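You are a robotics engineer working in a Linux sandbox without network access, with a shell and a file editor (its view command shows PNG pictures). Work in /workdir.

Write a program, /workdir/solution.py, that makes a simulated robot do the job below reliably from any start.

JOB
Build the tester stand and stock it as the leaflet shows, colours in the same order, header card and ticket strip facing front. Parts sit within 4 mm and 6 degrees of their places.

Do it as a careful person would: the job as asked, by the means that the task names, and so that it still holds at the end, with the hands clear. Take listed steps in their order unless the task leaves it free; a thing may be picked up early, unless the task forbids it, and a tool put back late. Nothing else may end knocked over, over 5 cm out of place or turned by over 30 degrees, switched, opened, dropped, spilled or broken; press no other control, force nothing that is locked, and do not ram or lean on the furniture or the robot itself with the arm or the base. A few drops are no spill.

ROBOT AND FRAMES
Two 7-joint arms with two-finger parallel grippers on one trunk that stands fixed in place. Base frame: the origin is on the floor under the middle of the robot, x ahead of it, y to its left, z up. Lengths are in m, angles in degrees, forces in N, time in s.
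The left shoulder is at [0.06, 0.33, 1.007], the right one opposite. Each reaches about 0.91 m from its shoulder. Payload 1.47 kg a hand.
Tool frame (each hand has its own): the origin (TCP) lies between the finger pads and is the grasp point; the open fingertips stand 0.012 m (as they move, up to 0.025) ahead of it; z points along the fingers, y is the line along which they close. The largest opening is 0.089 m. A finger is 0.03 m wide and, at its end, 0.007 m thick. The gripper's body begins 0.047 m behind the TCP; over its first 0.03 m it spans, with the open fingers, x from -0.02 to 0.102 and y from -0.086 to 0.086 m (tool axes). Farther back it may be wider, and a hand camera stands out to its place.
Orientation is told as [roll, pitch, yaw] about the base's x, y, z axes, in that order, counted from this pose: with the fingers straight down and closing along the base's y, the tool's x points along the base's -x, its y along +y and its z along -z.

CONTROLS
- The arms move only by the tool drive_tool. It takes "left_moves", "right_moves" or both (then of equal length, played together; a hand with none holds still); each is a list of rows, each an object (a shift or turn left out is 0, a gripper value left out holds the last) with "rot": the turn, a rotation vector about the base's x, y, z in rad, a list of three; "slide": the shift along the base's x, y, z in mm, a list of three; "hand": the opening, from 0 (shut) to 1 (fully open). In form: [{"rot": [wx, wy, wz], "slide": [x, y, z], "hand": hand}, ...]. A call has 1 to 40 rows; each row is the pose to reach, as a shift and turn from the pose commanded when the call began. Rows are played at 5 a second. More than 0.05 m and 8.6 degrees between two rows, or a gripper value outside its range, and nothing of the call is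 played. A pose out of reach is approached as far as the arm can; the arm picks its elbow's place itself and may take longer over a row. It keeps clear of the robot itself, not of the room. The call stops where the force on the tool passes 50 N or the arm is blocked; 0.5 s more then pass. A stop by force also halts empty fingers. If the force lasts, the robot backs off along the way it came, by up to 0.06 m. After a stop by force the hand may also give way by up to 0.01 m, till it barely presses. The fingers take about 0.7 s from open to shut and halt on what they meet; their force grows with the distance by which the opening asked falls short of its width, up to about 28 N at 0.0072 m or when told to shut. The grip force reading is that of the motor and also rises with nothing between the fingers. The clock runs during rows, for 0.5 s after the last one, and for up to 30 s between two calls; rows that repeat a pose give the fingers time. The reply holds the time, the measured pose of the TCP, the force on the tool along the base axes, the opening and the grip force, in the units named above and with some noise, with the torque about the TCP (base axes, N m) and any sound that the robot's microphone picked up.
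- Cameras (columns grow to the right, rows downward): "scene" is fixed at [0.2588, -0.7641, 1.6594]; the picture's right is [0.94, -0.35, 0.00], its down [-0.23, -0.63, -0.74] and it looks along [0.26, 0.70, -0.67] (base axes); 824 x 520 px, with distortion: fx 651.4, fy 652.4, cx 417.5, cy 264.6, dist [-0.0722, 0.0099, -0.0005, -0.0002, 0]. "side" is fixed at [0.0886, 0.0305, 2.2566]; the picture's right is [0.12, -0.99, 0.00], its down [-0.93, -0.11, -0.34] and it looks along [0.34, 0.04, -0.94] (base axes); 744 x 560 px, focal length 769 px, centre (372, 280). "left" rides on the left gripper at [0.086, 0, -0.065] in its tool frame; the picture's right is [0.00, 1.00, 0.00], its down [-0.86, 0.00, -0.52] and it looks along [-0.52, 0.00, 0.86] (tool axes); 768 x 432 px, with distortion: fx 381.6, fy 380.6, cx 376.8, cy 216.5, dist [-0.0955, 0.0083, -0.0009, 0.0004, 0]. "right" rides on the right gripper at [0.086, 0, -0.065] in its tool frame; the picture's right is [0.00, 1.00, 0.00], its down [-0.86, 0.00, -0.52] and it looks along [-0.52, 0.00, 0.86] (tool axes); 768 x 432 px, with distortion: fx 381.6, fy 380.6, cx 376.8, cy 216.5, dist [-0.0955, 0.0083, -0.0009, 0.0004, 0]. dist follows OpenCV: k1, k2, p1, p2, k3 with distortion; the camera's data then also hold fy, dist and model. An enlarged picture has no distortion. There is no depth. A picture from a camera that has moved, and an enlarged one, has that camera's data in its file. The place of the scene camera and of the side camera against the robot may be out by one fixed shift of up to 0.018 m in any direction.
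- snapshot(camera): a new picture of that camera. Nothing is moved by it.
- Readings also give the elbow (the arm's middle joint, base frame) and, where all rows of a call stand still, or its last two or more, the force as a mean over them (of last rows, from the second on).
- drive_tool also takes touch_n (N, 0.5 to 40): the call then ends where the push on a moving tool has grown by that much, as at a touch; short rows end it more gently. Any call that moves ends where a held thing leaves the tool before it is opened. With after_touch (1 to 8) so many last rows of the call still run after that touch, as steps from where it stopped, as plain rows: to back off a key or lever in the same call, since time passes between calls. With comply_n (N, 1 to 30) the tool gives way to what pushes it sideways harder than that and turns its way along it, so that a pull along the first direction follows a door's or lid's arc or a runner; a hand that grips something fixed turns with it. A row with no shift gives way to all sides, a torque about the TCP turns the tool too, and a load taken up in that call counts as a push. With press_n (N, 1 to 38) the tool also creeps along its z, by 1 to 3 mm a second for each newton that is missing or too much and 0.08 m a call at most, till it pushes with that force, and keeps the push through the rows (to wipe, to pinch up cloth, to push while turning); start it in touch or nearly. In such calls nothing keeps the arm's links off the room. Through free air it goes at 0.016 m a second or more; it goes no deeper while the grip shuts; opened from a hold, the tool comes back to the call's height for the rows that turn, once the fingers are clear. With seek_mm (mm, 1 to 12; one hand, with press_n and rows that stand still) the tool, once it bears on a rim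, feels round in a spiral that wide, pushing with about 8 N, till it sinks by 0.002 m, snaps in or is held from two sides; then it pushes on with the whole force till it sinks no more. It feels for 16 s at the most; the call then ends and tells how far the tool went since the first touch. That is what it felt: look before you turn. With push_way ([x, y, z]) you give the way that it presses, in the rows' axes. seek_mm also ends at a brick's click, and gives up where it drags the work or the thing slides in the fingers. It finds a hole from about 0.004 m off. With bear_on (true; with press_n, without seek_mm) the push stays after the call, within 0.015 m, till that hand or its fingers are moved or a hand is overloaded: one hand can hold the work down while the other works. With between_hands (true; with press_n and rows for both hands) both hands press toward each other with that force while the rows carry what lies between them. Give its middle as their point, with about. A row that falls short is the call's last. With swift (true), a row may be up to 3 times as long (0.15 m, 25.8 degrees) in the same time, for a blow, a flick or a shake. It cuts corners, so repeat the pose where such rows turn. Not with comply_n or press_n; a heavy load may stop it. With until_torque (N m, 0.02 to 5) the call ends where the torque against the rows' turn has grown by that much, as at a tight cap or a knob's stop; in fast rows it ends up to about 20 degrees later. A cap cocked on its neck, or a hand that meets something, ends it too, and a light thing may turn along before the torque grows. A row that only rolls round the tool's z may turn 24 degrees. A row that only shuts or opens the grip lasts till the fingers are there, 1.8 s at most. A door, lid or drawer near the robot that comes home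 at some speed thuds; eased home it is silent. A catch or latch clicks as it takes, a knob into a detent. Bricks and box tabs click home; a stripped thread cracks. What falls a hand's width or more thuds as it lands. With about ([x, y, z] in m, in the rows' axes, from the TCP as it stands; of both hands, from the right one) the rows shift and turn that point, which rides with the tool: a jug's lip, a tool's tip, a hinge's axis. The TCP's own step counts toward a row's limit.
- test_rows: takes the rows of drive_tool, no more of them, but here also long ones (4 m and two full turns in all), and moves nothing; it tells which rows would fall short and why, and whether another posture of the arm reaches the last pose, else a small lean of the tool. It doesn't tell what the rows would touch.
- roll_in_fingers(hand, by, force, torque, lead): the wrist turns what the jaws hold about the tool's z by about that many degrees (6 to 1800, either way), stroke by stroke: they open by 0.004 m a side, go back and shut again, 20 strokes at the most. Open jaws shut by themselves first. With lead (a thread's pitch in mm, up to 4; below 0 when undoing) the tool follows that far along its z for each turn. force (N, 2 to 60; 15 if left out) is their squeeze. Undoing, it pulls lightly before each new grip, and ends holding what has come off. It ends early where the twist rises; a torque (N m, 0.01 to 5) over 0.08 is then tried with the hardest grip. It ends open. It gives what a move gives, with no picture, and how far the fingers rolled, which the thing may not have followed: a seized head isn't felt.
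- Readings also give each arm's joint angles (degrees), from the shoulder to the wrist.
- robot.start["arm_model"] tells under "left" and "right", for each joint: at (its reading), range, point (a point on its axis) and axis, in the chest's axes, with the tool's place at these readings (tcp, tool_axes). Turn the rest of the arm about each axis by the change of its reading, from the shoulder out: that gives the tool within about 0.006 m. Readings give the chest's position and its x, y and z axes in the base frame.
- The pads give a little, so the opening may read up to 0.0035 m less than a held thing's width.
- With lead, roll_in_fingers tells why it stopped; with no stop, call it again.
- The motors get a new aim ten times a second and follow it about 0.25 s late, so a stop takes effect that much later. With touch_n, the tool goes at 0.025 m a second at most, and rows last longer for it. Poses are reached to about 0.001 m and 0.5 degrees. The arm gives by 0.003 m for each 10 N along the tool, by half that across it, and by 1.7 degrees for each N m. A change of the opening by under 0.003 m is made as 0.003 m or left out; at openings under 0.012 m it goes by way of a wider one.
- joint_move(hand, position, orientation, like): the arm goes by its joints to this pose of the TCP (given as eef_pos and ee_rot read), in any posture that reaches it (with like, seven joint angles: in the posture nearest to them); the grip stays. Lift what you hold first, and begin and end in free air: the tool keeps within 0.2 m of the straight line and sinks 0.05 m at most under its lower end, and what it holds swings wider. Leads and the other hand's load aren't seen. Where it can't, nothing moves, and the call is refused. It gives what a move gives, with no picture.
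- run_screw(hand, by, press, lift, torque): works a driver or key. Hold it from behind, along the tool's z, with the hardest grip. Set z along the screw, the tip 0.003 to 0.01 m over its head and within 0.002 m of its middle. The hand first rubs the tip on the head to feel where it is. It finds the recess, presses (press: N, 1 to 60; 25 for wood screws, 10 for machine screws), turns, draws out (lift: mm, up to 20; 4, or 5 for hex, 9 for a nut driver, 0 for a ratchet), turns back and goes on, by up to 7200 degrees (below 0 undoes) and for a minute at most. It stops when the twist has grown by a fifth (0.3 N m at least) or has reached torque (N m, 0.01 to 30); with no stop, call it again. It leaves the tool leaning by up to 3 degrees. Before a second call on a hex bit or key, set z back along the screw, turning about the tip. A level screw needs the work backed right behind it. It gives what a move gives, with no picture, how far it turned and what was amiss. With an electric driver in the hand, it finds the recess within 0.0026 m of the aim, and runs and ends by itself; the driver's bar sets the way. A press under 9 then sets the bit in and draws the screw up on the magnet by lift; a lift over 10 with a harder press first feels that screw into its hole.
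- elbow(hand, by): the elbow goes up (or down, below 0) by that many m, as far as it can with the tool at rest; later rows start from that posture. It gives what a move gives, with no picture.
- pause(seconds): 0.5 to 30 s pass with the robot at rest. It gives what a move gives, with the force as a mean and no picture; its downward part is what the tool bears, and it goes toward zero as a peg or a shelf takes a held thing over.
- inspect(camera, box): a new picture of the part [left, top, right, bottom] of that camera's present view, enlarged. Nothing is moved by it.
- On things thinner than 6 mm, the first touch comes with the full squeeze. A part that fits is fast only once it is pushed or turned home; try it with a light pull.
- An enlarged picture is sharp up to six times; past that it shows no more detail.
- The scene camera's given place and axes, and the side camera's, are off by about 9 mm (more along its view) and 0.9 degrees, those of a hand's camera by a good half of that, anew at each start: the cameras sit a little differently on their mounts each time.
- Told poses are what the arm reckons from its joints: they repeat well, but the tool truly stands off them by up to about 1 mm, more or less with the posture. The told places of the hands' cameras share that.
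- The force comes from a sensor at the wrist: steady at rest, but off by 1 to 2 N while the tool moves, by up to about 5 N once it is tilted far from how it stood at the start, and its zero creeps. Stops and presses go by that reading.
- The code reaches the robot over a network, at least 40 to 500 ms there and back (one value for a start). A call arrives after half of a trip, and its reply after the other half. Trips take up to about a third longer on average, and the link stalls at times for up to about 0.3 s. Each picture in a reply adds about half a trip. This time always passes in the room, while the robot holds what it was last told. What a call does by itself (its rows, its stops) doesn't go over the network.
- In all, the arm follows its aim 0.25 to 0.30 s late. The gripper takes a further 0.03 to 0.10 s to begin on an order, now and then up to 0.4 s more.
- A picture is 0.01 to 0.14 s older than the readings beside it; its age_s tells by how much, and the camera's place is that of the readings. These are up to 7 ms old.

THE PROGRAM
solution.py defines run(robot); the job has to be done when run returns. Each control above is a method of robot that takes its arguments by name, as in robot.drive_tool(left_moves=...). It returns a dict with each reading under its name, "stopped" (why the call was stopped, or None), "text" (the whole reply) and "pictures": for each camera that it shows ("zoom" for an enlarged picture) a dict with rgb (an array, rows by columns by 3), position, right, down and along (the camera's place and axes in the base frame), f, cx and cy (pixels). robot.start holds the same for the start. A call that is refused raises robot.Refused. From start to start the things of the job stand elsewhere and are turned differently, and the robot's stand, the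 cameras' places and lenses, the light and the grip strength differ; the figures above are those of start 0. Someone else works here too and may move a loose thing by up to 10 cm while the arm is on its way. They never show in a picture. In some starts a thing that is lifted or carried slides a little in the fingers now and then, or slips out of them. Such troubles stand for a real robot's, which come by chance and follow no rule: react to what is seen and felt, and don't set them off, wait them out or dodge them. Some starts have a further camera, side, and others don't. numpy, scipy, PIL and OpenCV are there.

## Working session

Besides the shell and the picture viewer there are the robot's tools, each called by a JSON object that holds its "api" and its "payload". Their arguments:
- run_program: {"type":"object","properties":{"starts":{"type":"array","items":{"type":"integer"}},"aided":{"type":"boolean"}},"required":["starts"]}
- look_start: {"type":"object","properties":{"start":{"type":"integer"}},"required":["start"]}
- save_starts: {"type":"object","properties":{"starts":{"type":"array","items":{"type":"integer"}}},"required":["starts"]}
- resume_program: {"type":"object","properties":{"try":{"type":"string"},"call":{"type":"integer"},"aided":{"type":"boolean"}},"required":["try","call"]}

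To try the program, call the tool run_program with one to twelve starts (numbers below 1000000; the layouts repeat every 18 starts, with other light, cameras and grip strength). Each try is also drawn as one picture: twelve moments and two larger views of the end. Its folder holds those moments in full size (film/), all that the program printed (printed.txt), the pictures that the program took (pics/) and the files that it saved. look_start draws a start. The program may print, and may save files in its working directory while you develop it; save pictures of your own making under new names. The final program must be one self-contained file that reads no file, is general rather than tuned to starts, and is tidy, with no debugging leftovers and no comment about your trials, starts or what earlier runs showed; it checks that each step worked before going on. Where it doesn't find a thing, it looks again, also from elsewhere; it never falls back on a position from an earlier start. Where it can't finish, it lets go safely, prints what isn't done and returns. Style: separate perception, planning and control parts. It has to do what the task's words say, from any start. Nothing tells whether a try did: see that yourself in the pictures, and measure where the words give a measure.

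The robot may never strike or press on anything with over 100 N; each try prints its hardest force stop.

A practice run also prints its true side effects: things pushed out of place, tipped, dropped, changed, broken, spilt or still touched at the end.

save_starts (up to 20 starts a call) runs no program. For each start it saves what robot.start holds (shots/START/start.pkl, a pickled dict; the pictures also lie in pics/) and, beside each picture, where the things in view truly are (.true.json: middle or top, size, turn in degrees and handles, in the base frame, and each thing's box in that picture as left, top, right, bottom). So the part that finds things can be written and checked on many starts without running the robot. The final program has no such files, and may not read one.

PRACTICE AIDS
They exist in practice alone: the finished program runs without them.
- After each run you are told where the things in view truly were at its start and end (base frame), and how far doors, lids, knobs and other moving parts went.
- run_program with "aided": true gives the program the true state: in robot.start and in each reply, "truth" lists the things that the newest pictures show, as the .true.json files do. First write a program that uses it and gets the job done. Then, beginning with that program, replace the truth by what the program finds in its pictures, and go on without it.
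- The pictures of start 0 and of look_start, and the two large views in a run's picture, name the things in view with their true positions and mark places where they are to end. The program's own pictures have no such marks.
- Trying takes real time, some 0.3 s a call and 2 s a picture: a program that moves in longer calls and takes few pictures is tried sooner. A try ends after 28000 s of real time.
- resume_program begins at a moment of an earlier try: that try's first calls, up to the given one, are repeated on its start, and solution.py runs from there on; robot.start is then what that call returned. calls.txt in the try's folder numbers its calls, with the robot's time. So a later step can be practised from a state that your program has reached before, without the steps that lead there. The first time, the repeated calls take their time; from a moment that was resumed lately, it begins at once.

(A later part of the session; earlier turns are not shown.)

```bash
cd /workdir && cat src/60_job* 
```

```text
# ======================================================================================
# The job
# ======================================================================================

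ATTEMPTS = 6
TRAY_REACH = 690.0


class Job:
    def __init__(self, robot):
        self.rig, self.scene = Rig(robot), Scene()
        self.mover = Mover(self.rig, self.scene)
        self.lookout = Lookout(self.rig, self.scene, self.mover)
        self.tray_home, self.level, self.print_seen = None, None, False

    # ---- the plinth and the tray ----

    def bring_plinth(self):
        """Slide the plinth to where both hands can work on it, its front toward the robot."""
        scene, plinth = self.scene, self.scene.plinth
        site = choose_site(scene)
        if distance(plinth.pose, site) < 15 and angle_between(plinth.pose, site) < 4 and self.level is not None:
            return
        arm, hold, width, _ = self.plan_drag(site, self.rig.arms)
        self.mover.park(self.rig.other(arm))
        self.mover.travel(arm, within_reach(arm.shoulder, shift(z=70) @ plinth.pose @ hold), width + 14)
        self.expect(arm, plinth)
        arm, hold, width, poses = self.plan_drag(site, [arm])
        self.mover.travel(arm, shift(z=25) @ plinth.pose @ hold)
        arm.feel_to(shift(z=4) @ plinth.pose @ hold)
        self.feel_level(arm, hold)
        arm.move(plinth.pose @ hold)
        arm.take(plinth, hold, width)
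        stopped = arm.play([shift(z=scene.table - pose[2, 3]) @ pose @ hold for pose in poses + poses[-1:]])
        arm.let_go(14)
        plinth.pose = flat(*plinth.pose[:2, 3], self.level, yaw_of(plinth.pose))
        arm.move(shift(z=60) @ arm.aim)
        if stopped or refit_stand(scene, [arm.look()], (8, 4, 2, 1))["plinth"] < 0.4:
            raise Trouble("the plinth did not come along")

    def plan_drag(self, site, arms):
        plan = choose_drag(self.scene, site, arms)
        if plan is None:
            raise Trouble("there is no way to slide the plinth")
        return plan

    def feel_level(self, arm, hold):
        """Touch the floor of the plinth's recess. That gives the table's height, on which the cameras' calibration rests."""
        scene, plinth = self.scene, self.scene.plinth
        touched = self.level is not None or arm.feel_to(shift(z=-8) @ plinth.pose @ hold, force=3, step=1.0)
        surveyed = plinth.pose
        self.expect(arm, plinth)
        if not touched or distance(surveyed, plinth.pose) > 5:
            raise Trouble("the plinth was not felt")
        if self.level is None:
            self.level = arm.pose[2, 3] - fingertip_reach(arm.opening) - 12
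            self.lookout.calibrate_at(self.level)

    def draw_tray(self):
        """Bring the parts tray nearer if its last row is out of reach."""
        self.tray_home = self.scene.fixtures["parts tray"].pose if self.tray_home is None else self.tray_home
        excess = np.linalg.norm((carry(self.tray_home, (0, 163, 0)) - self.rig.left.shoulder)[:2]) - TRAY_REACH
        if excess > 0:
            self.slide_tray(shift(-max(excess, 20)) @ self.tray_home)

    def return_tray(self):
        self.slide_tray(self.tray_home)

    def slide_tray(self, goal):
        """Pinch the parts tray's front rim and slide the tray."""
        scene, arm = self.scene, self.rig.left
        tray = scene.fixtures["parts tray"]
        if distance(tray.pose, goal) < 5:
            return
        cargo = {part: inverse(tray.pose) @ part.pose for part in scene.loose()
                 if np.abs(carry(inverse(tray.pose), part.middle())[:2] - (0, 43)).max() < 137}
        hold = tool_pose((0, PARTS_TRAY_FRONT, 7 + fingertip_reach(3)), 0)
        self.mover.make_room(arm, tray.pose[:3, 3])
        self.mover.travel(arm, shift(z=40) @ tray.pose @ hold, 24)
        if arm.feel_to(tray.pose @ hold):
            raise Trouble("the tray's rim was missed")
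        arm.grip(13)
        arm.take(tray, hold, 3)
        try:
            start, way = arm.aim, goal[:3, 3] - tray.pose[:3, 3]
            shares = (1 - np.cos(np.linspace(0, np.pi, 8 + int(np.linalg.norm(way) / 4)))) / 2
            arm.play([shift(*share * way) @ start for share in shares])
        finally:
            arm.let_go(20)
            tray.pose = flat(*tray.pose[:2, 3], scene.table, yaw_of(tray.pose))
            for part, in_tray in cargo.items():
                part.pose = tray.pose @ in_tray
        arm.move(shift(z=40) @ arm.aim)
        if distance(tray.pose, goal) > 8:
            raise Trouble("the tray did not come along")

    # ---- the parts ----

    def expect(self, arm, body):
        if not confirm(self.scene, body, [arm.look()]):
            raise Trouble(f"the {body.name} is not where it was")

    def post_watcher(self, arm, part, in_hand):
        """Put the free hand where it sees the part go in."""
        watcher, place = self.rig.other(arm), shift(z=part.entry + 4) @ self.scene.release_of(part)
        post = choose_post(self.scene, watcher, part, place, place @ inverse(in_hand))
        if post is not watcher.aim:
            self.mover.travel(watcher, post, FULL_OPENING)

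    def clasp(self, arm, part, grip):
        arm.take(part, grip.hold, grip.width)
        part.pose = arm.pose @ squared_up(arm.in_hand, grip.hold, PAD_MIDDLE)
        arm.note_hold(part)

    def pick(self, part):
        """Take a part from wherever it stands or lies; returns the arm that holds it."""
        if part.printed:
            self.print_seen = self.lookout.read_print(part) or stands_up(part)
        grasp = choose_grasp(self.scene, part, self.rig.arms)
        if grasp is None:
            raise Trouble(f"no hand can get at the {part.name}")
        arm, part.pose, grip = grasp.arm, grasp.pose, grasp.grip
        above = part.top() + 35 - carry(part.pose @ grip.hold, fingertip_reach(grip.width) * Z)[2]
        self.mover.make_room(arm, part.middle())
        self.mover.travel(arm, within_reach(arm.shoulder, raised(part.pose @ grip.hold, above)), grasp.opening)
        if arm.sign * (part.middle() - self.scene.plinth.middle())[1] > 100 and lean_of(grip.hold) < MOST_LEAN:
            self.post_watcher(arm, part, inverse(grip.hold))
        self.expect(arm, part)
        tool = part.pose @ grip.hold
        self.mover.travel(arm, within_reach(arm.shoulder, raised(tool, above - 18)))
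        if arm.feel_to(raised(tool, 12)) or (arm.feel_to(tool, step=3) and distance(arm.pose, tool) > grip.slack):
            raise Trouble(f"the hand met something at the {part.name}")
        self.expect(arm, part)
        self.clasp(arm, part, grip)
        arm.move(raised(arm.aim, LIFT), step=6)
        return arm

    def hand_over(self, giver):
        """Pass a part to the other hand, which takes it at right angles to the first; returns that arm."""
        part, taker = giver.held, self.rig.other(giver)
        meeting = choose_meeting(self.scene, giver, taker)
        if meeting is None:
            raise Trouble(f"the {part.name} cannot be passed to the other hand")
        giver.in_hand, pose, grip = meeting
        opening = min(grip.width + 20, FULL_OPENING)
        self.mover.park(taker, pose[1, 3])
        self.mover.travel(giver, pose @ inverse(giver.in_hand))
        self.mover.travel(taker, part.pose @ grip.hold @ STAND_OFF, opening)
        self.lookout.gauge_in_air(giver, part)
        taker.move(part.pose @ grip.hold @ STAND_OFF)
        try:
            if taker.feel_to(part.pose @ grip.hold):
                raise Trouble(f"the hand met something at the {part.name}")
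            self.clasp(taker, part, grip)
            giver.let_go(14)
        finally:
            free = giver if taker.held else taker
            free.grip(max(opening, free.opening))
            free.move(free.aim @ STAND_OFF, step=10)
        return taker

    def regrip(self, arm, part):
        """Pass a part that had fallen from hand to hand till one holds it by its top; returns that arm."""
        while lean_of(inverse(arm.in_hand)) > MOST_LEAN:
            arm = self.hand_over(arm)
            if part.printed and not self.print_seen:
                self.mover.park(self.rig.other(arm), part.middle()[1])
                self.mover.travel(arm, self.tool_for(arm, 200))
                self.print_seen = self.lookout.read_print(part)
                arm.note_hold(part)
                arm.hold = inverse(arm.in_hand)
        return arm

    def tool_for(self, arm, height):
        """The tool's pose that holds its part this high over where it is to be let go."""
        return shift(z=height) @ self.scene.release_of(arm.held) @ inverse(arm.in_hand)

    def line_up(self, arm, part):
        """Bring the part just over its guides, coming in anew while the joints stop too far off."""
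        for attempt in range(5):
            goal = self.tool_for(arm, part.entry + 1.2)
            arm.move(*[shift(z=2) @ goal @ turn(Z, (-1) ** attempt)] * (attempt > 0), goal, step=3)
            if np.abs(misfit(part, self.scene.release_of(part))[:, :2]).max() < 0.45 + 0.05 * attempt:
                return

    def insert(self, arm, part):
        """Carry the part over the stand and lower it into its guides."""
        scene, ready = self.scene, part.entry + 3
        above = max(body.top() for body in scene.stand()) - scene.release_of(part)[2, 3]
        if self.rig.other(arm).sign * (self.rig.other(arm).aim - scene.release_of(part))[1, 3] < 170:
            self.mover.make_room(arm, scene.release_of(part)[:3, 3])
        self.mover.travel(arm, self.tool_for(arm, above + 25))
        self.post_watcher(arm, part, arm.in_hand)
        self.lookout.gauge(arm, part, thorough=True)
        arm.move(self.tool_for(arm, above + 10))
        blocked = arm.feel_to(self.tool_for(arm, ready))
        for attempt in range(6):
            if blocked:
                arm.move(shift(z=max(3, ready - misfit(part, scene.release_of(part))[:, 2].min())) @ arm.aim, step=4)
            self.lookout.gauge(arm, part, thorough=blocked and attempt % 2 == 0)
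            if blocked and arm.feel_to(self.tool_for(arm, ready)):
                continue
            self.line_up(arm, part)
            arm.feel_to(self.tool_for(arm, 0.2), step=1.5)
            blocked = np.abs(misfit(part, scene.release_of(part))).max() > 2.5
            if not blocked:
                return
        raise Trouble(f"the {part.name} did not go in")

    def right_up(self, part):
        """A plate that leans in its slot is drawn upright by its top edge, under a light push."""
        arm = min(self.rig.arms, key=lambda arm: distance(arm.aim, part.pose))
        start, end = righting_poses(self.scene, part, arm)
        self.mover.make_room(arm, part.middle())
        self.mover.travel(arm, raised(start, 25), 0)
        self.post_watcher(arm, part, inverse(end) @ part.pose)
        if arm.feel_to(raised(start, 8)) or not arm.feel_to(raised(start, -5), force=3, step=1.0):
            raise Trouble(f"the top of the {part.name} was not felt")
        way = end[:3, 3] - start[:3, 3]
        arm.play([shift(*share * way) @ arm.aim for share in np.clip(np.linspace(-0.3, 1.2, 16), 0, 1)], press_n=3)
        arm.move(raised(arm.aim, 30), step=6)
        self.lookout.check_seat(arm, part)

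    def seat(self, arm, part):
        self.insert(arm, part)
        arm.let_go(release_spare(self.scene, arm))
        part.pose = self.scene.place_of(part)
        arm.move(raised(arm.aim, part.top() + 20 - carry(arm.aim, fingertip_reach(arm.opening) * Z)[2]), step=8)
        self.lookout.check_seat(arm, part)

    def install(self, part):
        """Get a part into its place, from whatever state it is in."""
        scene, arm = self.scene, self.rig.holder()
        if part.pose is None:
            raise Trouble(f"the {part.name} was not found")
        if arm is not None or not (scene.is_home(part) or scene.leans_in_slot(part)):
            self.seat(self.regrip(arm or self.pick(part), part), part)
        for _ in range(3):
            if scene.leans_in_slot(part):
                self.right_up(part)
        if not scene.is_home(part):
            raise Trouble(f"the {part.name} does not sit in its place")
        scene.built.append(part)

    def set_down(self, arm):
        """Stand what the hand holds on a free spot of the table."""
        tool = choose_spot(self.scene, arm)
        if tool is None:
            raise Trouble(f"there is no room to put down the {arm.held.name}")
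        self.mover.make_room(arm, tool[:3, 3])
        self.mover.travel(arm, shift(z=35) @ tool)
        arm.feel_to(shift(z=-6) @ tool, force=3, step=2)
        arm.let_go(14)
        self.mover.withdraw(arm)

    # ---- the whole ----

    def persist(self, step, subject=None):
        """Do a step; after trouble, get clear, look again at what it deals with and try anew.
        Returns whether it was done."""
        for attempt in range(ATTEMPTS):
            try:
                if attempt:
                    self.recover(subject, attempt)
                step()
                return True
            except Trouble as trouble:
                print(f"Trouble: {trouble}.")
        return False

    def recover(self, subject, attempt):
        if self.scene.plinth.pose is None:
            return
        for arm in self.rig.arms:
            if arm.held is not None and arm.held not in self.scene.parts:
                arm.let_go(14)
        self.mover.get_clear()
        holder = self.rig.holder()
        if holder is not None:
            self.lookout.find_again(self.scene.plinth)
            if attempt % 2 == 0:
                self.set_down(holder)
        elif subject is not None:
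            self.lookout.find_again(subject)

    def build(self):
        """Returns what is not done."""
        scene = self.scene
        if not self.persist(self.lookout.survey) or not self.persist(self.bring_plinth, scene.plinth):
            return ["the whole stand"]
        for part in scene.parts:
            if not self.persist(lambda: self.install(part), part):
                break
            if part.name == "riser":
                self.persist(self.draw_tray)
        self.persist(self.return_tray)
        self.lookout.faults()
        for arm in self.rig.arms:
            self.mover.park(arm)
        return [part.name for part in scene.parts if part not in scene.built]


def run(robot):
    undone = Job(robot).build()
    print("Not done: " + ", ".join(undone) + "." if undone else "The stand is built and stocked.")
```

```bash
cd /workdir && cat src/38_scene* src/39_measure* src/40_planning* 
```

```text
# ======================================================================================
# Perception: what is known of the table
# ======================================================================================

TABLE_AREA = np.array([(200, -680), (880, 720)])
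TABLE_LEVELS = (725, 755)
STILL_THERE, FOUND, SURE = 0.42, 0.6, 0.85
PLAIN, PRINTED = 0.01, 0.03
IN_PARTS_TRAY = {"low shelf": (0, 0), "high shelf": (0, 72), "header card": (0, 163)}


class Scene:
    """The plinth, the parts (a part's pose is None while it is lost) and the trays and leaflet round them."""

    def __init__(self):
        self.plinth = Body("plinth", plinth_shape(), None)
        self.parts, self.built, self.fixtures = [], [], {}

    @property
    def table(self):
        return self.plinth.pose[2, 3]

    def named(self, name):
        return next(part for part in self.parts if part.name == name)

    def stand(self):
        return [self.plinth] + self.built

    def things(self, *without):
        return [body for body in [self.plinth] + self.parts if body.pose is not None and body not in without]

    def loose(self):
        return self.things(*self.stand())

    def lost(self):
        return [part for part in self.parts if part.pose is None]

    def obstacles(self, *without):
        return self.things(*without) + [body for body in self.fixtures.values() if body not in without]

    def place_of(self, part):
        """Where the part belongs, given how the parts that guide it really stand."""
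        place = self.plinth.pose @ part.seat
        anchors = [(self.named(name), point) for name, point in part.anchors]
        if not anchors or any(guide not in self.built for guide, _ in anchors):
            return place
        drawn = carry(self.plinth.pose, [point for _, point in anchors])
        real = np.array([carry(guide.pose @ inverse(guide.seat), point) for guide, point in anchors])
        angle = np.cross(unit(drawn[-1] - drawn[0]), unit(real[-1] - real[0]))[2]
        return twisted(place, (real - drawn).mean(0) * (1, 1, 0), angle * Z, drawn.mean(0))

    def release_of(self, part):
        """Where the part is to be let go."""
        return self.place_of(part) if part.poise is None else self.place_of(part) @ part.poise

    def is_home(self, part):
        """Whether the part sits in its place, well within the job's tolerances."""
        off = inverse(self.plinth.pose @ part.seat) @ part.pose
        spin = 0 if part.shape.barrels else abs(wrap(yaw_of(off), 360 / len(part.turns)))
        return np.linalg.norm(carry(off, part.shape.middle) - part.shape.middle) < 3.3 and max(tilt_of(off), spin) < 4.5

    def leans_in_slot(self, part):
        """Whether this is the ticket strip, standing in its slot but not upright."""
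        off = inverse(self.place_of(part)) @ part.pose
        return (part.name == "ticket strip" and not self.is_home(part) and (np.abs(off[:3, 3]) < (3, 3, 5)).all()
                and tilt_of(off) < 12 and abs(yaw_of(off)) < 4)

    def shift_stand(self, pose):
        """Put the plinth at this pose, with all that is built on it."""
        motion = pose @ inverse(self.plinth.pose)
        for body in self.stand():
            body.pose = motion @ body.pose

    def note_trays(self):
        """Place the trays by the parts that they hold."""
        guesses = []
        for name, offset in IN_PARTS_TRAY.items():
            pose = facing_robot(self.named(name).pose) @ shift(*np.negative(offset))
            guesses.append((pose[0, 3], pose[1, 3], yaw_of(pose)))
        x, y, yaw = np.median(guesses, 0)
        self.fixtures["parts tray"] = Body("parts tray", parts_tray_shape(), flat(x, y, self.table, yaw))
        strip = facing_robot(self.named("ticket strip").pose)
        self.fixtures["stock tray"] = Body("stock tray", stock_tray_shape(), flat(*strip[:2, 3], self.table, yaw_of(strip)))

    def note_leaflet(self, view):
        """The stock's colours from left to right, if this view shows the leaflet's plan."""
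        for colours, pixels in rows_of_dots(view, self.things()):
            dots = view.on_level(pixels, self.table + LEAFLET_DOT_HEIGHT)
            along = (dots[-1] - dots[0]) / 4
            if abs(np.linalg.norm(along) - LEAFLET_DOT_PITCH) < 1.5:
                pose = flat(*dots.mean(0), np.degrees(np.arctan2(along[1], along[0])))
                self.fixtures["leaflet"] = Body("leaflet", leaflet_shape(), pose)
                return colours
        return None


def facing_robot(pose):
    """The pose, or the same turned half round: whichever has its front (-y) toward the robot."""
    return pose if pose[0, 1] > 0 else pose @ turn(Z, 180)


def misfit(part, place):
    """How far the part's corners are from where they would be at this place."""
    return carry(part.pose, part.shape.corners) - carry(place, part.shape.corners)


def stands_up(part):
    return tilt_of(part.pose) < 25


def calibrate(scene, views_by_arm, level_known):
    """Fit the mounts of the hands' cameras, and everything seen in their views. Returns the mounts."""
    freedoms = [Freedom(views, 6, 1) for views in views_by_arm]
    freedoms += [Freedom([body], (4, 4, 2), (0.3, 0.3, 2)) for body in scene.loose()]
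    freedoms += [Freedom([scene.plinth], (10, 10, 0 if level_known else 10), (0, 0, 4))]
    reaches = (3, 2, 1.5) if scene.loose() else (20, 14, 9, 5, 3, 1.5)
    share = fit(sum(views_by_arm, []), scene.things(), freedoms, reaches=reaches)["plinth"]
    return [inverse(views[0].told) @ views[0].pose for views in views_by_arm] if share > 0.4 else None


def leanings(part):
    """The part's pose and, for a plate that stands on edge, the same leaning either way."""
    if not part.shape.stands_on_edge or not stands_up(part):
        return [part.pose]
    foot = np.eye(3)[part.shape.sizes[:2].argmax()]
    return [part.pose @ turn(foot, lean) for lean in (0, 4, -4, 8, -8)]


def confirm(scene, part, views, least=STILL_THERE):
    """Fit a part, or the plinth, close to where it is thought to be. Returns whether it was seen there."""
    rise, tip = (0, 0) if part is scene.plinth else (0.3 if len(views) == 1 else 1.5, 0.7)
    search = Search(views, scene.obstacles(part))
    pose, merit = search.polish(part, leanings(part), (4, 4, rise), (tip, tip, 3), (6, 3, 1.5), enough=1.1)
    if merit > least:
        part.pose = pose
    return merit > least


def seek(scene, part, search, area, fallen):
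    """Look for a part that stands in the area or, if it may have fallen, lies there in any way."""
    pose, merit = search.find(part, UPRIGHT, (scene.table, scene.table + part.rests), area)
    if fallen:
        stances = UPRIGHT + part.falls
        options = [(pose, merit + 0.1), search.polish(part, [scene.place_of(part)], 1.5, 1.5, (3, 1.5)),
                   search.find(part, stances, (scene.table, scene.table + 22), area)]
        if max(merit for _, merit in options) < 1.15:
            pose, merit = search.find(part, stances, (scene.table, scene.table + 90), area, wobble=10)
            options.append((pose, merit - 0.05))
        pose, merit = max(options, key=lambda option: option[1])
    if merit > FOUND:
        part.pose = levelled(part.shape, pose)
        search.explain(part)


def levelled(shape, pose):
    """The pose, or one that looks the same: a round part is spun till its y axis lies level,
    and a plain block or shelf counts as the right way up."""
    if shape.barrels and tilt_of(pose) > 3:
        across = unit(np.cross(Z, pose[:3, 2]))
        return frame(np.stack([np.cross(across, pose[:3, 2]), across, pose[:3, 2]], 1), pose[:3, 3])
    if shape.sizes.argmin() == 2 and tilt_of(pose) > 90:
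        return pose @ half_turns(shape, True)[2]
    return pose


def seek_lost(scene, views, area=TABLE_AREA, fallen=False):
    """Look for all lost parts, the big ones first."""
    search = Search(views, scene.obstacles())
    for part in sorted(scene.lost(), key=lambda part: -part.shape.radius):
        seek(scene, part, search, area, fallen)


def seek_stand(scene, views):
    """Find the plinth, with whatever is built on it, where it was or elsewhere. Returns whether it was seen."""
    search, plinth = Search(views, scene.obstacles(*scene.stand())), scene.plinth
    places = [plinth.pose] + search.candidates(plinth.shape, UPRIGHT, (scene.table, scene.table), TABLE_AREA, 0)
    best, best_share = plinth.pose, 0.0
    for pose, angle in itertools.product(places, (0, 180)):
        if best_share < 0.7:
            scene.shift_stand(pose @ turn(Z, angle))
            freedom = Freedom(scene.stand(), (8, 8, 0), (0, 0, 4), anchor=plinth.pose)
            share = np.mean(list(fit(views, scene.stand()[:6], [freedom], scene.obstacles(), (12, 7, 4, 2)).values()))
            if share > best_share:
                best, best_share = plinth.pose, share
    scene.shift_stand(best if best_share > 0.35 else places[0])
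    return best_share > 0.35


def squared_up(in_hand, hold, reach):
    """A part's pose in the tool's frame, centred between the fingers and flat against them:
    it can only have slid or swung in their plane. reach is where they press on it."""
    slip = shift(z=-reach) @ in_hand @ hold @ shift(z=reach)
    swing = np.degrees(np.arctan2(slip[0, 2], slip[2, 2]))
    return shift(slip[0, 3], 0, slip[2, 3] + reach) @ turn(Y, swing) @ shift(z=-reach) @ inverse(hold)


def seek_in_hand(scene, part, views, pads):
    """Find a part that may have slid or swung between the pads (the tool's pose at their middle).
    The farther it would have moved, the better the pictures have to bear that out."""
    slips = np.array(list(itertools.product(np.arange(-18, 19, 3), np.arange(-6, 22, 3), np.arange(-30, 31, 2))), float)
    motions = turned(slips[:, 2:] * Y)
    motions[:, [0, 2], 3] = slips[:, :2]
    search = Search(views, scene.obstacles(part))
    sunk = [pads @ shift(z=by) @ inverse(pads) @ part.pose for by in (0, 5, 10)]

    def settle(pose):
        trial = part.at(pose)
        freedoms = [Freedom([trial], (4, 0.3, 4), (0.25, 3, 0.2), anchor=pads)]
        share = fit(views, [trial], freedoms, search.known, (5, 3, 1.5))[part.name]
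        slip = inverse(pads) @ trial.pose @ inverse(part.pose) @ pads
        doubt = 0.006 * (abs(slip[0, 3]) + tilt_of(slip)) + 0.002 * abs(slip[2, 3])
        return share + 0.5 * search.likeness(part.shape, trial.pose[None])[0] - doubt, trial.pose

    poses = sunk + list(search.leaders(part.shape, pads @ motions @ inverse(pads) @ part.pose, 4, 5))
    part.pose = max(map(settle, poses), key=lambda option: option[0])[1]


def refit_stand(scene, views, reaches, part=None, pads=None):
    """Fit the stand and a part that is carried to it; pads is the tool's pose at their middle.
    Returns the shares of the edges that match, by name."""
    stand = scene.stand()
    freedoms = [Freedom(stand, (5, 5, 0), (0, 0, 2), anchor=scene.plinth.pose)]
    freedoms += [Freedom([views[0]], 0.5, 0.1)] + [Freedom([view], 1.5, 0.3) for view in views[1:]]
    if part is not None:
        freedoms += [Freedom([scene.named(name)], (0.3, 0.3, 0.1), 0.2) for name, _ in part.anchors]
        freedoms += [Freedom([part], (5, 0.3, 5), (0.25, 5, 0.2), anchor=pads)]
    return fit(views, stand + [part] * (part is not None), freedoms, scene.things(), reaches)


def settled(scene, part, views, least):
    """Fit a part that rests in its guides. Returns whether it was seen there."""
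    part.pose = scene.place_of(part)
    pose, merit = Search(views, scene.obstacles(part)).polish(part, leanings(part), (1, 1, 0), 1.5, (3, 1.5, 1))
    if merit > least:
        part.pose = pose
    return merit > least


def ink_on(part, view, others):
    """For the face of a plate that the view shows: whether it is the front, the share of it that
    is print, and how high on the plate that lies (0 to 1)."""
    length, thickness, height = part.shape.sizes
    front = carry(inverse(part.pose), view.eye)[1] < 0
    xs, zs = np.meshgrid(np.arange(-0.36 * length, 0.36 * length, 0.5), np.arange(3, height - 3, 0.5))
    points = carry(part.pose, np.stack([xs, np.full(xs.shape, thickness / (-2 if front else 2)), zs], -1))
    pixels = view.project(points)
    seen = view.within(pixels) & unhidden(view.eye, points.reshape(-1, 3), others + view.blockers, 3).reshape(xs.shape)
    level = np.log(cv2.GaussianBlur(sample(view.rgb, pixels).mean(2), (0, 0), 1.2) + 8)
    ground = cv2.medianBlur(np.uint8(45 * level), 51) / 45
    ink = seen & (np.abs(level - ground) > 0.25)
    return front, ink.sum() / max(seen.sum(), 1), zs[ink].mean() / height if ink.any() else 0.5


# ======================================================================================
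# Planning: reach, paths and grasps
# ======================================================================================

FINGERS_DOWN = np.diag([-1.0, 1.0, -1.0])
FULL_OPENING = 88.8
CAMERA_PLACE = np.array([86.0, 0.0, -65.0])
SIGHT_ANGLE = 25.0
EASY_STRETCH, FULL_STRETCH = 620.0, 641.0
FULL_WINDING = 164.0
MARGIN = 15.0
LIFT = 26.0
CRUISE = 105.0
PAD_MIDDLE = 16.0
MOST_LEAN = 50.0
STAND_OFF = shift(z=-75)


def tool_pose(place, yaw, pitch=0.0, roll=0.0):
    """Fingers down, turned by yaw; pitch swings the fingertips away from the camera's side."""
    return flat(*place, yaw) @ turn(Y, -pitch) @ turn(X, roll) @ frame(FINGERS_DOWN)


def lean_of(tool):
    """How far the fingers are from pointing straight down."""
    return 180 - tilt_of(tool)


def raised(tool, by):
    """The tool's pose moved up within the plane of its fingers."""
    closing = tool[:3, 1]
    return shift(*by * unit(Z - closing[2] * closing)) @ tool


def swing_and_yaw(pose):
    """The tool's orientation as a yaw followed by a tilt (a rotation vector)."""
    up = -pose[:3, 2]
    swing = unit(np.cross(Z, up)) * np.arccos(np.clip(up[2], -1, 1))
    return swing, yaw_of(Rotation.from_rotvec(-swing).as_matrix() @ pose[:3, :3] @ FINGERS_DOWN)


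def bearing(shoulder, place):
    return np.degrees(np.arctan2(place[1] - shoulder[1], place[0] - shoulder[0]))


def winding(shoulder, pose):
    """About the angle of the arm's last joint at this pose."""
    return wrap(swing_and_yaw(pose)[1] - bearing(shoulder, pose[:3, 3] - 247 * pose[:3, 2]) - 180)


def stretch(shoulder, pose):
    """Distance from the shoulder to the wrist's centre at this pose; the arm is straight at 649."""
    to_flange = pose[:3, 3] - 247 * pose[:3, 2] - shoulder
    along = to_flange @ pose[:3, 2]
    return np.hypot(along, np.linalg.norm(to_flange - along * pose[:3, 2]) - 76)


def path(shoulder, start, goal, wound, step):
    """Poses a row apart from start to goal, turning the way that keeps the wrist off its stop.
    Also returns how far the wrist is then wound."""
    (swing, yaw), (goal_swing, goal_yaw) = swing_and_yaw(start), swing_and_yaw(goal)
    goal_wound = winding(shoulder, goal)
    if abs(wound + wrap(goal_wound - wound)) < 190:
        goal_wound = wound + wrap(goal_wound - wound)
    sweep = bearing(shoulder, goal[:3, 3]) - bearing(shoulder, start[:3, 3]) + goal_wound - wound
    sweep += wrap(goal_yaw - yaw - sweep)
    turning = abs(sweep) + np.degrees(np.linalg.norm(goal_swing - swing))
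    count = int(max(1, np.ceil(distance(start, goal) / step), np.ceil(turning / 8.0)))
    poses = []
    for share in np.arange(1, count + 1) / count:
        tilt = Rotation.from_rotvec(swing + share * (goal_swing - swing)).as_matrix()
        rotation = tilt @ turn(Z, yaw + share * sweep)[:3, :3] @ FINGERS_DOWN
        poses.append(frame(rotation, start[:3, 3] + share * (goal[:3, 3] - start[:3, 3])))
    return poses, goal_wound


def vantage(shoulder, target, yaw, lean, away):
    """A tool pose whose camera looks at the target from this far, leaning so much from the
    vertical; swung round the target toward the shoulder as far as the arm's reach needs."""
    pose = tool_pose((0, 0, 0), yaw, lean - SIGHT_ANGLE) @ shift(*-CAMERA_PLACE)
    pose = shift(*target) @ pose @ turn(Y, -SIGHT_ANGLE) @ shift(z=-away) @ turn(Y, SIGHT_ANGLE)
    axis = unit(np.cross(Z, shoulder - target))
    for _ in range(30):
        if stretch(shoulder, pose) < EASY_STRETCH:
            break
        pose = twisted(pose, 0, np.radians(1.5) * axis, np.asarray(target, float))
    return pose
```

```bash
cd /workdir && cat src/45_routes* src/50_control* 
```

```text
def within_reach(shoulder, pose, limit=FULL_STRETCH - 6):
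    """The pose, drawn level toward the shoulder as far as the arm needs."""
    inward = unit((shoulder - pose[:3, 3]) * (1, 1, 0))
    for _ in range(80):
        if stretch(shoulder, pose) <= limit:
            break
        pose = shift(*3 * inward) @ pose
    return pose


def strain(shoulder, *poses):
    """0 where the arm is at ease in all these poses, more near its limits, infinite beyond them."""
    stretched = max(stretch(shoulder, pose) for pose in poses)
    wound = max(abs(winding(shoulder, pose)) for pose in poses)
    folded = min(np.linalg.norm((pose[:3, 3] - 247 * pose[:3, 2] - shoulder)[:2]) for pose in poses)
    if stretched > FULL_STRETCH or wound > FULL_WINDING or folded < 140:
        return np.inf
    return max(0.0, stretched - EASY_STRETCH) / 10 + max(0.0, wound - 145) / 10


def clearance(load, pose, obstacles, table, enough=MARGIN):
    """The least gap of the load (bodies given in the tool's frame) when the tool is at this pose."""
    bodies = [body.at(pose @ body.pose) for body in load]
    return min(min(body.gap_to(obstacles, enough), body.corners()[:, 2].min() - table) for body in bodies)


def hand_at(opening):
    return Body("hand", gripper_shape(round(opening)), np.eye(4))


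def route(arm, goal, load, obstacles, table):
    """Waypoints to the goal: a straight line if that is free, else up, across and down. Far moves
    pass above the height of the stock, in case some of it has been moved."""
    def gap(start, end, wound, floor=table):
        poses, wound = path(arm.shoulder, start, end, wound, 20.0)
        return min(clearance(load, pose, obstacles, floor) for pose in poses), wound

    floor = table + (CRUISE - MARGIN) * (np.linalg.norm((goal - arm.aim)[:2, 3]) > 50)
    ends = [clearance(load, pose, obstacles, table) for pose in (arm.aim, goal)]
    if gap(arm.aim, goal, arm.winding(), floor)[0] >= MARGIN:
        return [goal]
    for height in np.arange(min(arm.aim[2, 3], goal[2, 3]) + 15, 1150, 15):
        up, down = (within_reach(arm.shoulder, shift(z=max(0, height - pose[2, 3])) @ pose) for pose in (arm.aim, goal))
        crossing, wound = gap(up, down, path(arm.shoulder, arm.aim, up, arm.winding(), 20.0)[1], floor)
        if (crossing >= MARGIN and gap(arm.aim, up, arm.winding())[0] >= min(ends[0] - 4, 4)
                and gap(down, goal, wound)[0] >= min(ends[1] - 1, 4)):
            return [up, down, goal]
    return None


def vantages(scene, arm, target, lean, away):
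    """The poses from which the arm's camera can look at the target, in their order round it."""
    poses = [vantage(arm.shoulder, target, yaw, lean, away) for yaw in range(0, 360, 15)]
    poses = [pose for pose in poses if strain(arm.shoulder, pose) < 1
             and clearance([hand_at(FULL_OPENING)], pose, scene.obstacles(), scene.table, 40) >= 40]
    return sorted(poses, key=lambda pose: winding(arm.shoulder, pose))


@dataclass
class Grasp:
    """Which arm takes a part how; pose is the part's, among those that look alike."""

    arm: object
    pose: np.ndarray
    grip: Grip
    opening: float = 0.0


def roomiest(scene, part, options):
    """Of these (cost, grasp), the one that is best when the room for the open fingers counts too."""
    best, best_cost = None, np.inf
    for cost, grasp in sorted(options, key=lambda option: option[0]):
        tool = raised(grasp.pose @ grasp.grip.hold, grasp.grip.slack)
        for spare in (14, 8):
            if cost >= best_cost:
                return best
            opening = min(grasp.grip.width + spare, FULL_OPENING)
            hand = [hand_at(opening)]
            below = clearance([hand_at(grasp.grip.width)], tool, [], scene.table, 1)
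            gap = min(clearance(hand, raised(tool, up), scene.obstacles(part), -np.inf, 8) for up in (0, 20, 45))
            total = cost + (8 - gap) / 2 + (14 - spare) / 4
            if min(gap, below) > 0.3 and total < best_cost:
                best, best_cost = Grasp(grasp.arm, grasp.pose, grasp.grip, opening), total
    return best


def placing_cost(scene, part, grip, arm):
    """A grip's cost, with that of reaching the stand with it and of the stand's being in the hand's way."""
    if lean_of(grip.hold) > MOST_LEAN:
        return grip.cost
    tool = scene.release_of(part) @ grip.hold
    return grip.cost + strain(arm.shoulder, tool) + max(0.0, 1 - clearance([hand_at(grip.width + 4)], tool, scene.stand(), scene.table, 1))


def release_spare(scene, arm):
    """How much wider the fingers open to let go, given the room beside them."""
    return 8 if clearance([hand_at(arm.opening + 8)], arm.pose, scene.stand(), scene.table, 1) > 0 else 4


def righting_poses(scene, part, arm):
    """The poses between which the shut fingertips draw the top edge of a leaning plate to its place.
    The hand keeps to the front, clear of the shelf."""
    place, top = scene.place_of(part), part.shape.sizes[2] * Z
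    _, lean, height = carry(inverse(place) @ part.pose, top)
    options = [[place @ shift(0, y - 4, height) @ turn(X, 9) @ tool_pose((0, 0, fingertip_reach(0)), yaw) for y in (lean, 0)]
               for yaw in (0, 180)]
    return min(options, key=lambda poses: strain(arm.shoulder, *poses))


def choose_grasp(scene, part, arms):
    """The grasp that suits both where the part is and where it goes; None if there is none."""
    options = []
    for grip, arm in itertools.product([*part.grips, *part.rescues], arms):
        poses = [part.pose @ turn(Z, angle) for angle in part.turns]
        poses = [pose for pose in poses if lean_of(pose @ grip.hold) < MOST_LEAN]
        cost = placing_cost(scene, part, grip, arm) if poses else np.inf
        for pose in poses:
            tool = pose @ grip.hold
            effort = strain(arm.shoulder, tool, raised(tool, LIFT)) + (lean_of(tool) / 20) ** 2 / 2
            effort += abs(winding(arm.shoulder, tool) - winding(arm.shoulder, scene.release_of(part) @ grip.hold)) / 300
            options.append((cost + effort + abs(pose[1, 3] - arm.shoulder[1]) / 200, Grasp(arm, pose, grip)))
    return roomiest(scene, part, options)


def choose_meeting(scene, giver, taker):
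    """How the taker can grip what the giver holds from a side at right angles to the giver's: the part's pose
    in the giver's hand (among those that look alike), its pose in the air and the grip. None if it can't."""
    part, options = giver.held, []
    beside = [(380, scene.plinth.pose[1, 3] + giver.sign * y, scene.table + z) for y, z in ((230, 170), (-230, 170), (0, 290))]
    for grip in part.grips if lean_of(giver.hold) < 135 else part.rescues:
        cost = placing_cost(scene, part, grip, taker)
        for angle in part.turns:
            in_hand = giver.in_hand @ turn(Z, angle)
            giving, taking = in_hand[2, :3], grip.hold[:3, 2]
            if abs(giving @ taking) > 0.4:
                continue
            up, across = -unit(giving + taking), giver.sign * unit(taking - giving)
            held_out = frame(np.array([np.cross(across, up), across, up])) @ shift(*-part.shape.middle)
            for (rank, place), heading in itertools.product(enumerate(beside), (0, 25, -25)):
                pose = flat(*place, heading) @ held_out
                effort = strain(giver.shoulder, pose @ inverse(in_hand)) + strain(taker.shoulder, pose @ grip.hold, pose @ grip.hold @ STAND_OFF)
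                options.append((cost + effort + rank / 2 + abs(heading) / 25, in_hand, pose, grip))
    for cost, in_hand, pose, grip in sorted(options, key=lambda option: option[0]):
        if cost == np.inf:
            break
        giving = hand_at(min(giver.opening + 14, FULL_OPENING)).at(pose @ inverse(in_hand))
        taking = [hand_at(min(grip.width + 20, FULL_OPENING)).at(pose @ grip.hold @ back) for back in (np.eye(4), STAND_OFF)]
        if (min(hand.gap_to([giving], 6) for hand in taking) >= 6
                and clearance([giving, *taking, part.at(pose)], np.eye(4), scene.obstacles(part), scene.table, 30) >= 30):
            return in_hand, pose, grip
    return None


def choose_post(scene, watcher, part, place, tool):
    """A pose from which the free hand's camera sees a part at this place, with the other hand at this pose.
    It should show the part's foot, from another side than the other camera, and a plate's face."""
    low = part.shape.wires[part.shape.wires[:, 2] < 15]
    points, target = carry(place, low[::max(1, len(low) // 60)]), place[:3, 3]
    blockers = scene.obstacles(part) + [hand_at(20).at(tool)]
    sight = unit(target - carry(tool, CAMERA_PLACE))

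    def merit(post):
        eye = carry(post, CAMERA_PLACE)
        view = unit(target - eye)
        centred = view @ (post @ turn(Y, -SIGHT_ANGLE))[:3, 2] > np.cos(np.radians(15))
        apart = watcher.sign * (post[1, 3] - target[1]) > 170 and post[0, 3] > 220
        if not centred or not apart or clearance([hand_at(FULL_OPENING)], post, blockers, scene.table, 50) < 50:
            return -np.inf
        facing = min(abs(view @ tool[:3, 1]), 0.4) if part.shape.stands_on_edge else 0.0
        return (unhidden(eye, points, blockers).mean() * (1 + 3 * facing) + np.linalg.norm(np.cross(view, sight))
                - 0.1 * strain(watcher.shoulder, post) + 0.15 * (post is watcher.aim))

    posts = [vantage(watcher.shoulder, target, -watcher.sign * yaw, lean, away)
             for yaw, lean, away in itertools.product(range(60, 141, 10), (45, 55, 65), (370, 430))]
    return max([watcher.aim] + posts, key=merit)


def choose_spot(scene, arm):
    """The tool's pose that puts its part on the nearest free spot of the table, on the side of it that is
    away from the hand; None if there is none."""
    part, along_fingers = arm.held, arm.in_hand[2, :3]
    foot = np.eye(3)[np.abs(along_fingers).argmax()]
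    foot = part.pose[:3, :3] @ (np.sign(foot @ along_fingers) * foot)
    resting = frame(Rotation.align_vectors(-Z, foot)[0].as_matrix() @ part.pose[:3, :3])
    height = scene.table - part.at(resting).corners()[:, 2].min()
    load = [hand_at(min(arm.opening + 14, FULL_OPENING)), part.at(arm.in_hand)]
    places = sorted(itertools.product(range(290, 640, 35), range(-480, 481, 40)), key=lambda xy: np.linalg.norm(xy - part.pose[:2, 3]))
    for (x, y), angle in itertools.product(places, (0, 45, -45, 90, -90)):
        tool = flat(x, y, height, angle) @ resting @ inverse(arm.in_hand)
        if strain(arm.shoulder, tool) < 1 and clearance(load, tool, scene.obstacles(part), -np.inf, 40) >= 40:
            return tool
    return None


def choose_site(scene):
    """Where to build: in front of the gap between the trays, facing the robot, in reach of both arms."""
    middle = np.mean([scene.fixtures[name].pose[1, 3] for name in ("parts tray", "stock tray")])
    wish = np.array([430, np.clip(middle, -60, 90)])
    sites = [flat(x, y, scene.table, -90) for x in (430, 400) for y in range(-60, 91, 10)]
    obstacles = scene.obstacles(scene.plinth)
    return max(sites, key=lambda site: scene.plinth.at(site).gap_to(obstacles, 50) - 0.1 * np.linalg.norm(site[:2, 3] - wish))


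def slide_poses(start, goal, sweep):
    """Upright poses a short row apart from start to goal, turning by sweep on the way."""
    count = int(max(1, np.ceil(distance(start, goal) / 12), np.ceil(abs(sweep) / 4)))
    return [flat(*(start[:3, 3] + share * (goal[:3, 3] - start[:3, 3])), yaw_of(start) + share * sweep)
            for share in np.arange(1, count + 1) / count]


def plinth_holds():
    """Pinches between the riser's recess and the plinth's back or front: (hold, width, cost)."""
    for (y, width, cost), x, yaw in itertools.product(((54.9, 30.4, 0), (-32.9, 74.2, 3)), (0, -35, 35, -68, 68), (0, 180)):
        if cost == 0 or abs(x) < 40:
            yield tool_pose((x, y, 13 + fingertip_reach(width)), yaw), width, cost + abs(x) / 50


def choose_drag(scene, site, arms):
    """The arm, hold, width and plinth poses that slide the plinth to the site, turning it at a free spot."""
    start, obstacles = scene.plinth.pose, scene.obstacles(scene.plinth)
    now = scene.plinth.gap_to(obstacles, 10)
    spots_to_turn = [site] + [flat(x, y, scene.table, 0) for x in (430, 390, 350) for y in start[1, 3] + np.array([0, -40, 40, -80, 80])]
    shortest = wrap(yaw_of(site) - yaw_of(start))
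    best, best_cost = None, np.inf
    for (rank, spot), sweep in itertools.product(enumerate(spots_to_turn), (shortest, shortest - np.copysign(360, shortest))):
        if rank / 5 + abs(sweep) / 90 >= best_cost:
            continue
        before, after = flat(*spot[:3, 3], yaw_of(start)), flat(*spot[:3, 3], yaw_of(site))
        poses = slide_poses(start, before, 0) + slide_poses(before, after, sweep) + slide_poses(after, site, 0)
        gaps = [scene.plinth.at(pose).gap_to(obstacles, 12) for pose in poses[::2]]
        if min(gaps) < min(now - 1, 3):
            continue
        for arm, (hold, width, cost) in itertools.product(arms, plinth_holds()):
            tools = [pose @ hold for pose in [start] + poses[::3] + [site]]
            wound = np.degrees(np.unwrap(np.radians([winding(arm.shoulder, tool) for tool in tools])))
            cost += rank / 5 + abs(sweep) / 90 + (12 - min(gaps)) / 3 + strain(arm.shoulder, *tools)
            if cost < best_cost and np.abs(wound).max() < FULL_WINDING:
                if min(clearance([hand_at(width + 14)], tool, obstacles, scene.table, 6) for tool in tools) >= 6:
                    best, best_cost = (arm, hold, width, poses), cost
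    return best


# ======================================================================================
# Control: the arms, the grippers and their cameras
# ======================================================================================

TOUCH = 4.5


class Trouble(Exception):
    """A step did not work."""


class Arm:
    """One arm: its readings, the pose last commanded (aim), what it holds and its camera."""

    def __init__(self, rig, side):
        self.rig, self.side, self.sign = rig, side, 1 if side == "left" else -1
        self.shoulder = np.array([60.0, 330.0 * self.sign, 1007.0])
        self.aim, self.readings_in_aim = self.pose, 1
        self.held, self.in_hand, self.hold, self.held_width = None, None, None, 0.0
        self.mount, self.white = np.eye(4), None
        self.lens = View(rig.readings["pictures"][side])
        self.camera = inverse(self.pose) @ self.lens.told

    def reading(self, name):
        return self.rig.readings[f"{self.side}_{name}"]

    @property
    def pose(self):
        rotation = Rotation.from_euler("xyz", self.reading("ee_rot"), degrees=True).as_matrix()
        return frame(rotation @ FINGERS_DOWN, 1000 * np.array(self.reading("eef_pos")))

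    @property
    def opening(self):
        return 1000 * self.reading("width")

    def body(self):
        return Body(self.side + " hand", gripper_shape(round(self.opening)), self.pose)

    def winding(self):
        """How far the wrist is wound, with the sign that its last joint shows near the stop."""
        joint = self.reading("joint angles")[6] * self.sign
        return joint + wrap(winding(self.shoulder, self.aim) - joint)

    def note_hold(self, part):
        """From now on the part moves with the hand (None: nothing does)."""
        self.held, self.in_hand = part, None if part is None else inverse(self.pose) @ part.pose

    def take(self, body, hold, width):
        """Shut the fingers on a body of this width."""
        self.grip(0)
        if not -3.6 < self.opening - width < 3.0 or self.opening < 1:
            raise Trouble(f"the {body.name} was missed")
        self.note_hold(body)
        self.hold, self.held_width = hold, self.opening

    def let_go(self, spare):
        self.note_hold(None)
        self.grip(self.opening + spare)

    def check_hold(self, stopped=None):
        if self.held is not None and (self.opening < self.held_width - 2 or "left the tool" in (stopped or "")):
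            name = self.held.name
            self.note_hold(None)
            raise Trouble(f"the {name} slipped out of the fingers")

    def _row(self, pose, opening):
        row = {"slide": (pose[:3, 3] - self.aim[:3, 3]).tolist(), "rot": rotvec_between(self.aim, pose).tolist()}
        if opening is not None:
            row["hand"] = float(np.clip(opening / FULL_OPENING, 0, 1))
        return row

    def play(self, poses, opening=None, **options):
        """Run through these poses, one a row. Returns why it was stopped early, or None."""
        poses, stopped, short = list(poses), None, False
        while poses and not stopped and not short:
            count = 1
            while count < min(len(poses), 40) and angle_between(self.aim, poses[count]) < 170:
                count += 1
            batch, poses = poses[:count], poses[count:]
            rows = {self.side + "_moves": [self._row(pose, opening) for pose in batch]}
            stopped = self.rig.call("drive_tool", **rows, **options)["stopped"]
            pressed = "press_n" in options
            short = not (stopped or pressed) and (distance(self.pose, batch[-1]) > 5 or angle_between(self.pose, batch[-1]) > 3)
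            if stopped and "touch_n" in options:
                self.aim, self.readings_in_aim = nearest_on([self.aim] + batch, self.pose), 2
            elif stopped or short or pressed:
                self.aim, self.readings_in_aim = self.pose, 1
            else:
                self.aim = batch[-1]
        if self.held is not None:
            self.held.pose = self.pose @ self.in_hand
        for arm in self.rig.arms:
            arm.check_hold(stopped if arm is self else None)
        if short:
            raise Trouble(f"the {self.side} arm fell short")
        return stopped

    def line_to(self, *goals, step=40.0):
        poses, start, wound = [], self.aim, self.winding()
        for goal in goals:
            leg, wound = path(self.shoulder, start, goal, wound, step)
            poses, start = poses + leg, goal
        return poses + [start]

    def move(self, *goals, opening=None, step=40.0):
        """Go through free air, in straight lines, to each of the goals. The joints stick a little, so the
        tool scatters round the commanded pose; the mean of the readings keeps the aim true to that."""
        stopped = self.play(self.line_to(*goals, step=step), opening)
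        if stopped:
            raise Trouble(f"the {self.side} arm was stopped: {stopped}")
        self.readings_in_aim = min(self.readings_in_aim + 1, 8)
        self.aim = between(self.aim, self.pose, 1 / self.readings_in_aim)

    def feel_to(self, goal, force=TOUCH, step=5.0):
        """Go slowly to the goal; returns whether a touch ended the move."""
        return bool(self.play(self.line_to(goal, step=step), touch_n=force))

    def grip(self, opening):
        self.play([self.aim], opening)

    def aim_at(self, points, pad):
        return self.look(self.box_round(points, pad))

    def box_round(self, points, pad):
        """The part of the camera's view (left, top, right, bottom) that shows the points and a pad (mm) round them."""
        self.lens.pose = self.pose @ self.camera @ self.mount
        pixels, pad = self.lens.project(points), pad * self.lens.scale_at(points).mean()
        return np.clip([pixels.min(0) - pad, pixels.max(0) + pad], 0, self.lens.size).ravel()

    def look(self, box=None):
        """A picture of the hand's camera, or an enlarged part of its view."""
        if box is None:
            picture = self.rig.call("snapshot", camera=self.side)["pictures"][self.side]
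        else:
            picture = self.rig.call("inspect", camera=self.side, box=[int(edge) for edge in box])["pictures"]["zoom"]
        view = View(picture, self.mount, self.white)
        view.blockers = [arm.body() for arm in self.rig.arms]
        return view


class Rig:
    """The robot with its latest readings."""

    def __init__(self, robot):
        self.robot, self.readings = robot, robot.start
        self.arms = self.left, self.right = Arm(self, "left"), Arm(self, "right")

    def other(self, arm):
        return self.right if arm is self.left else self.left

    def holder(self):
        return next((arm for arm in self.arms if arm.held is not None), None)

    def call(self, control, **arguments):
        try:
            reply = getattr(self.robot, control)(**arguments)
        except self.robot.Refused as refusal:
            raise Trouble(f"{control} was refused: {refusal}") from refusal
        if "left_eef_pos" in reply:
            self.readings = reply
        return reply
```

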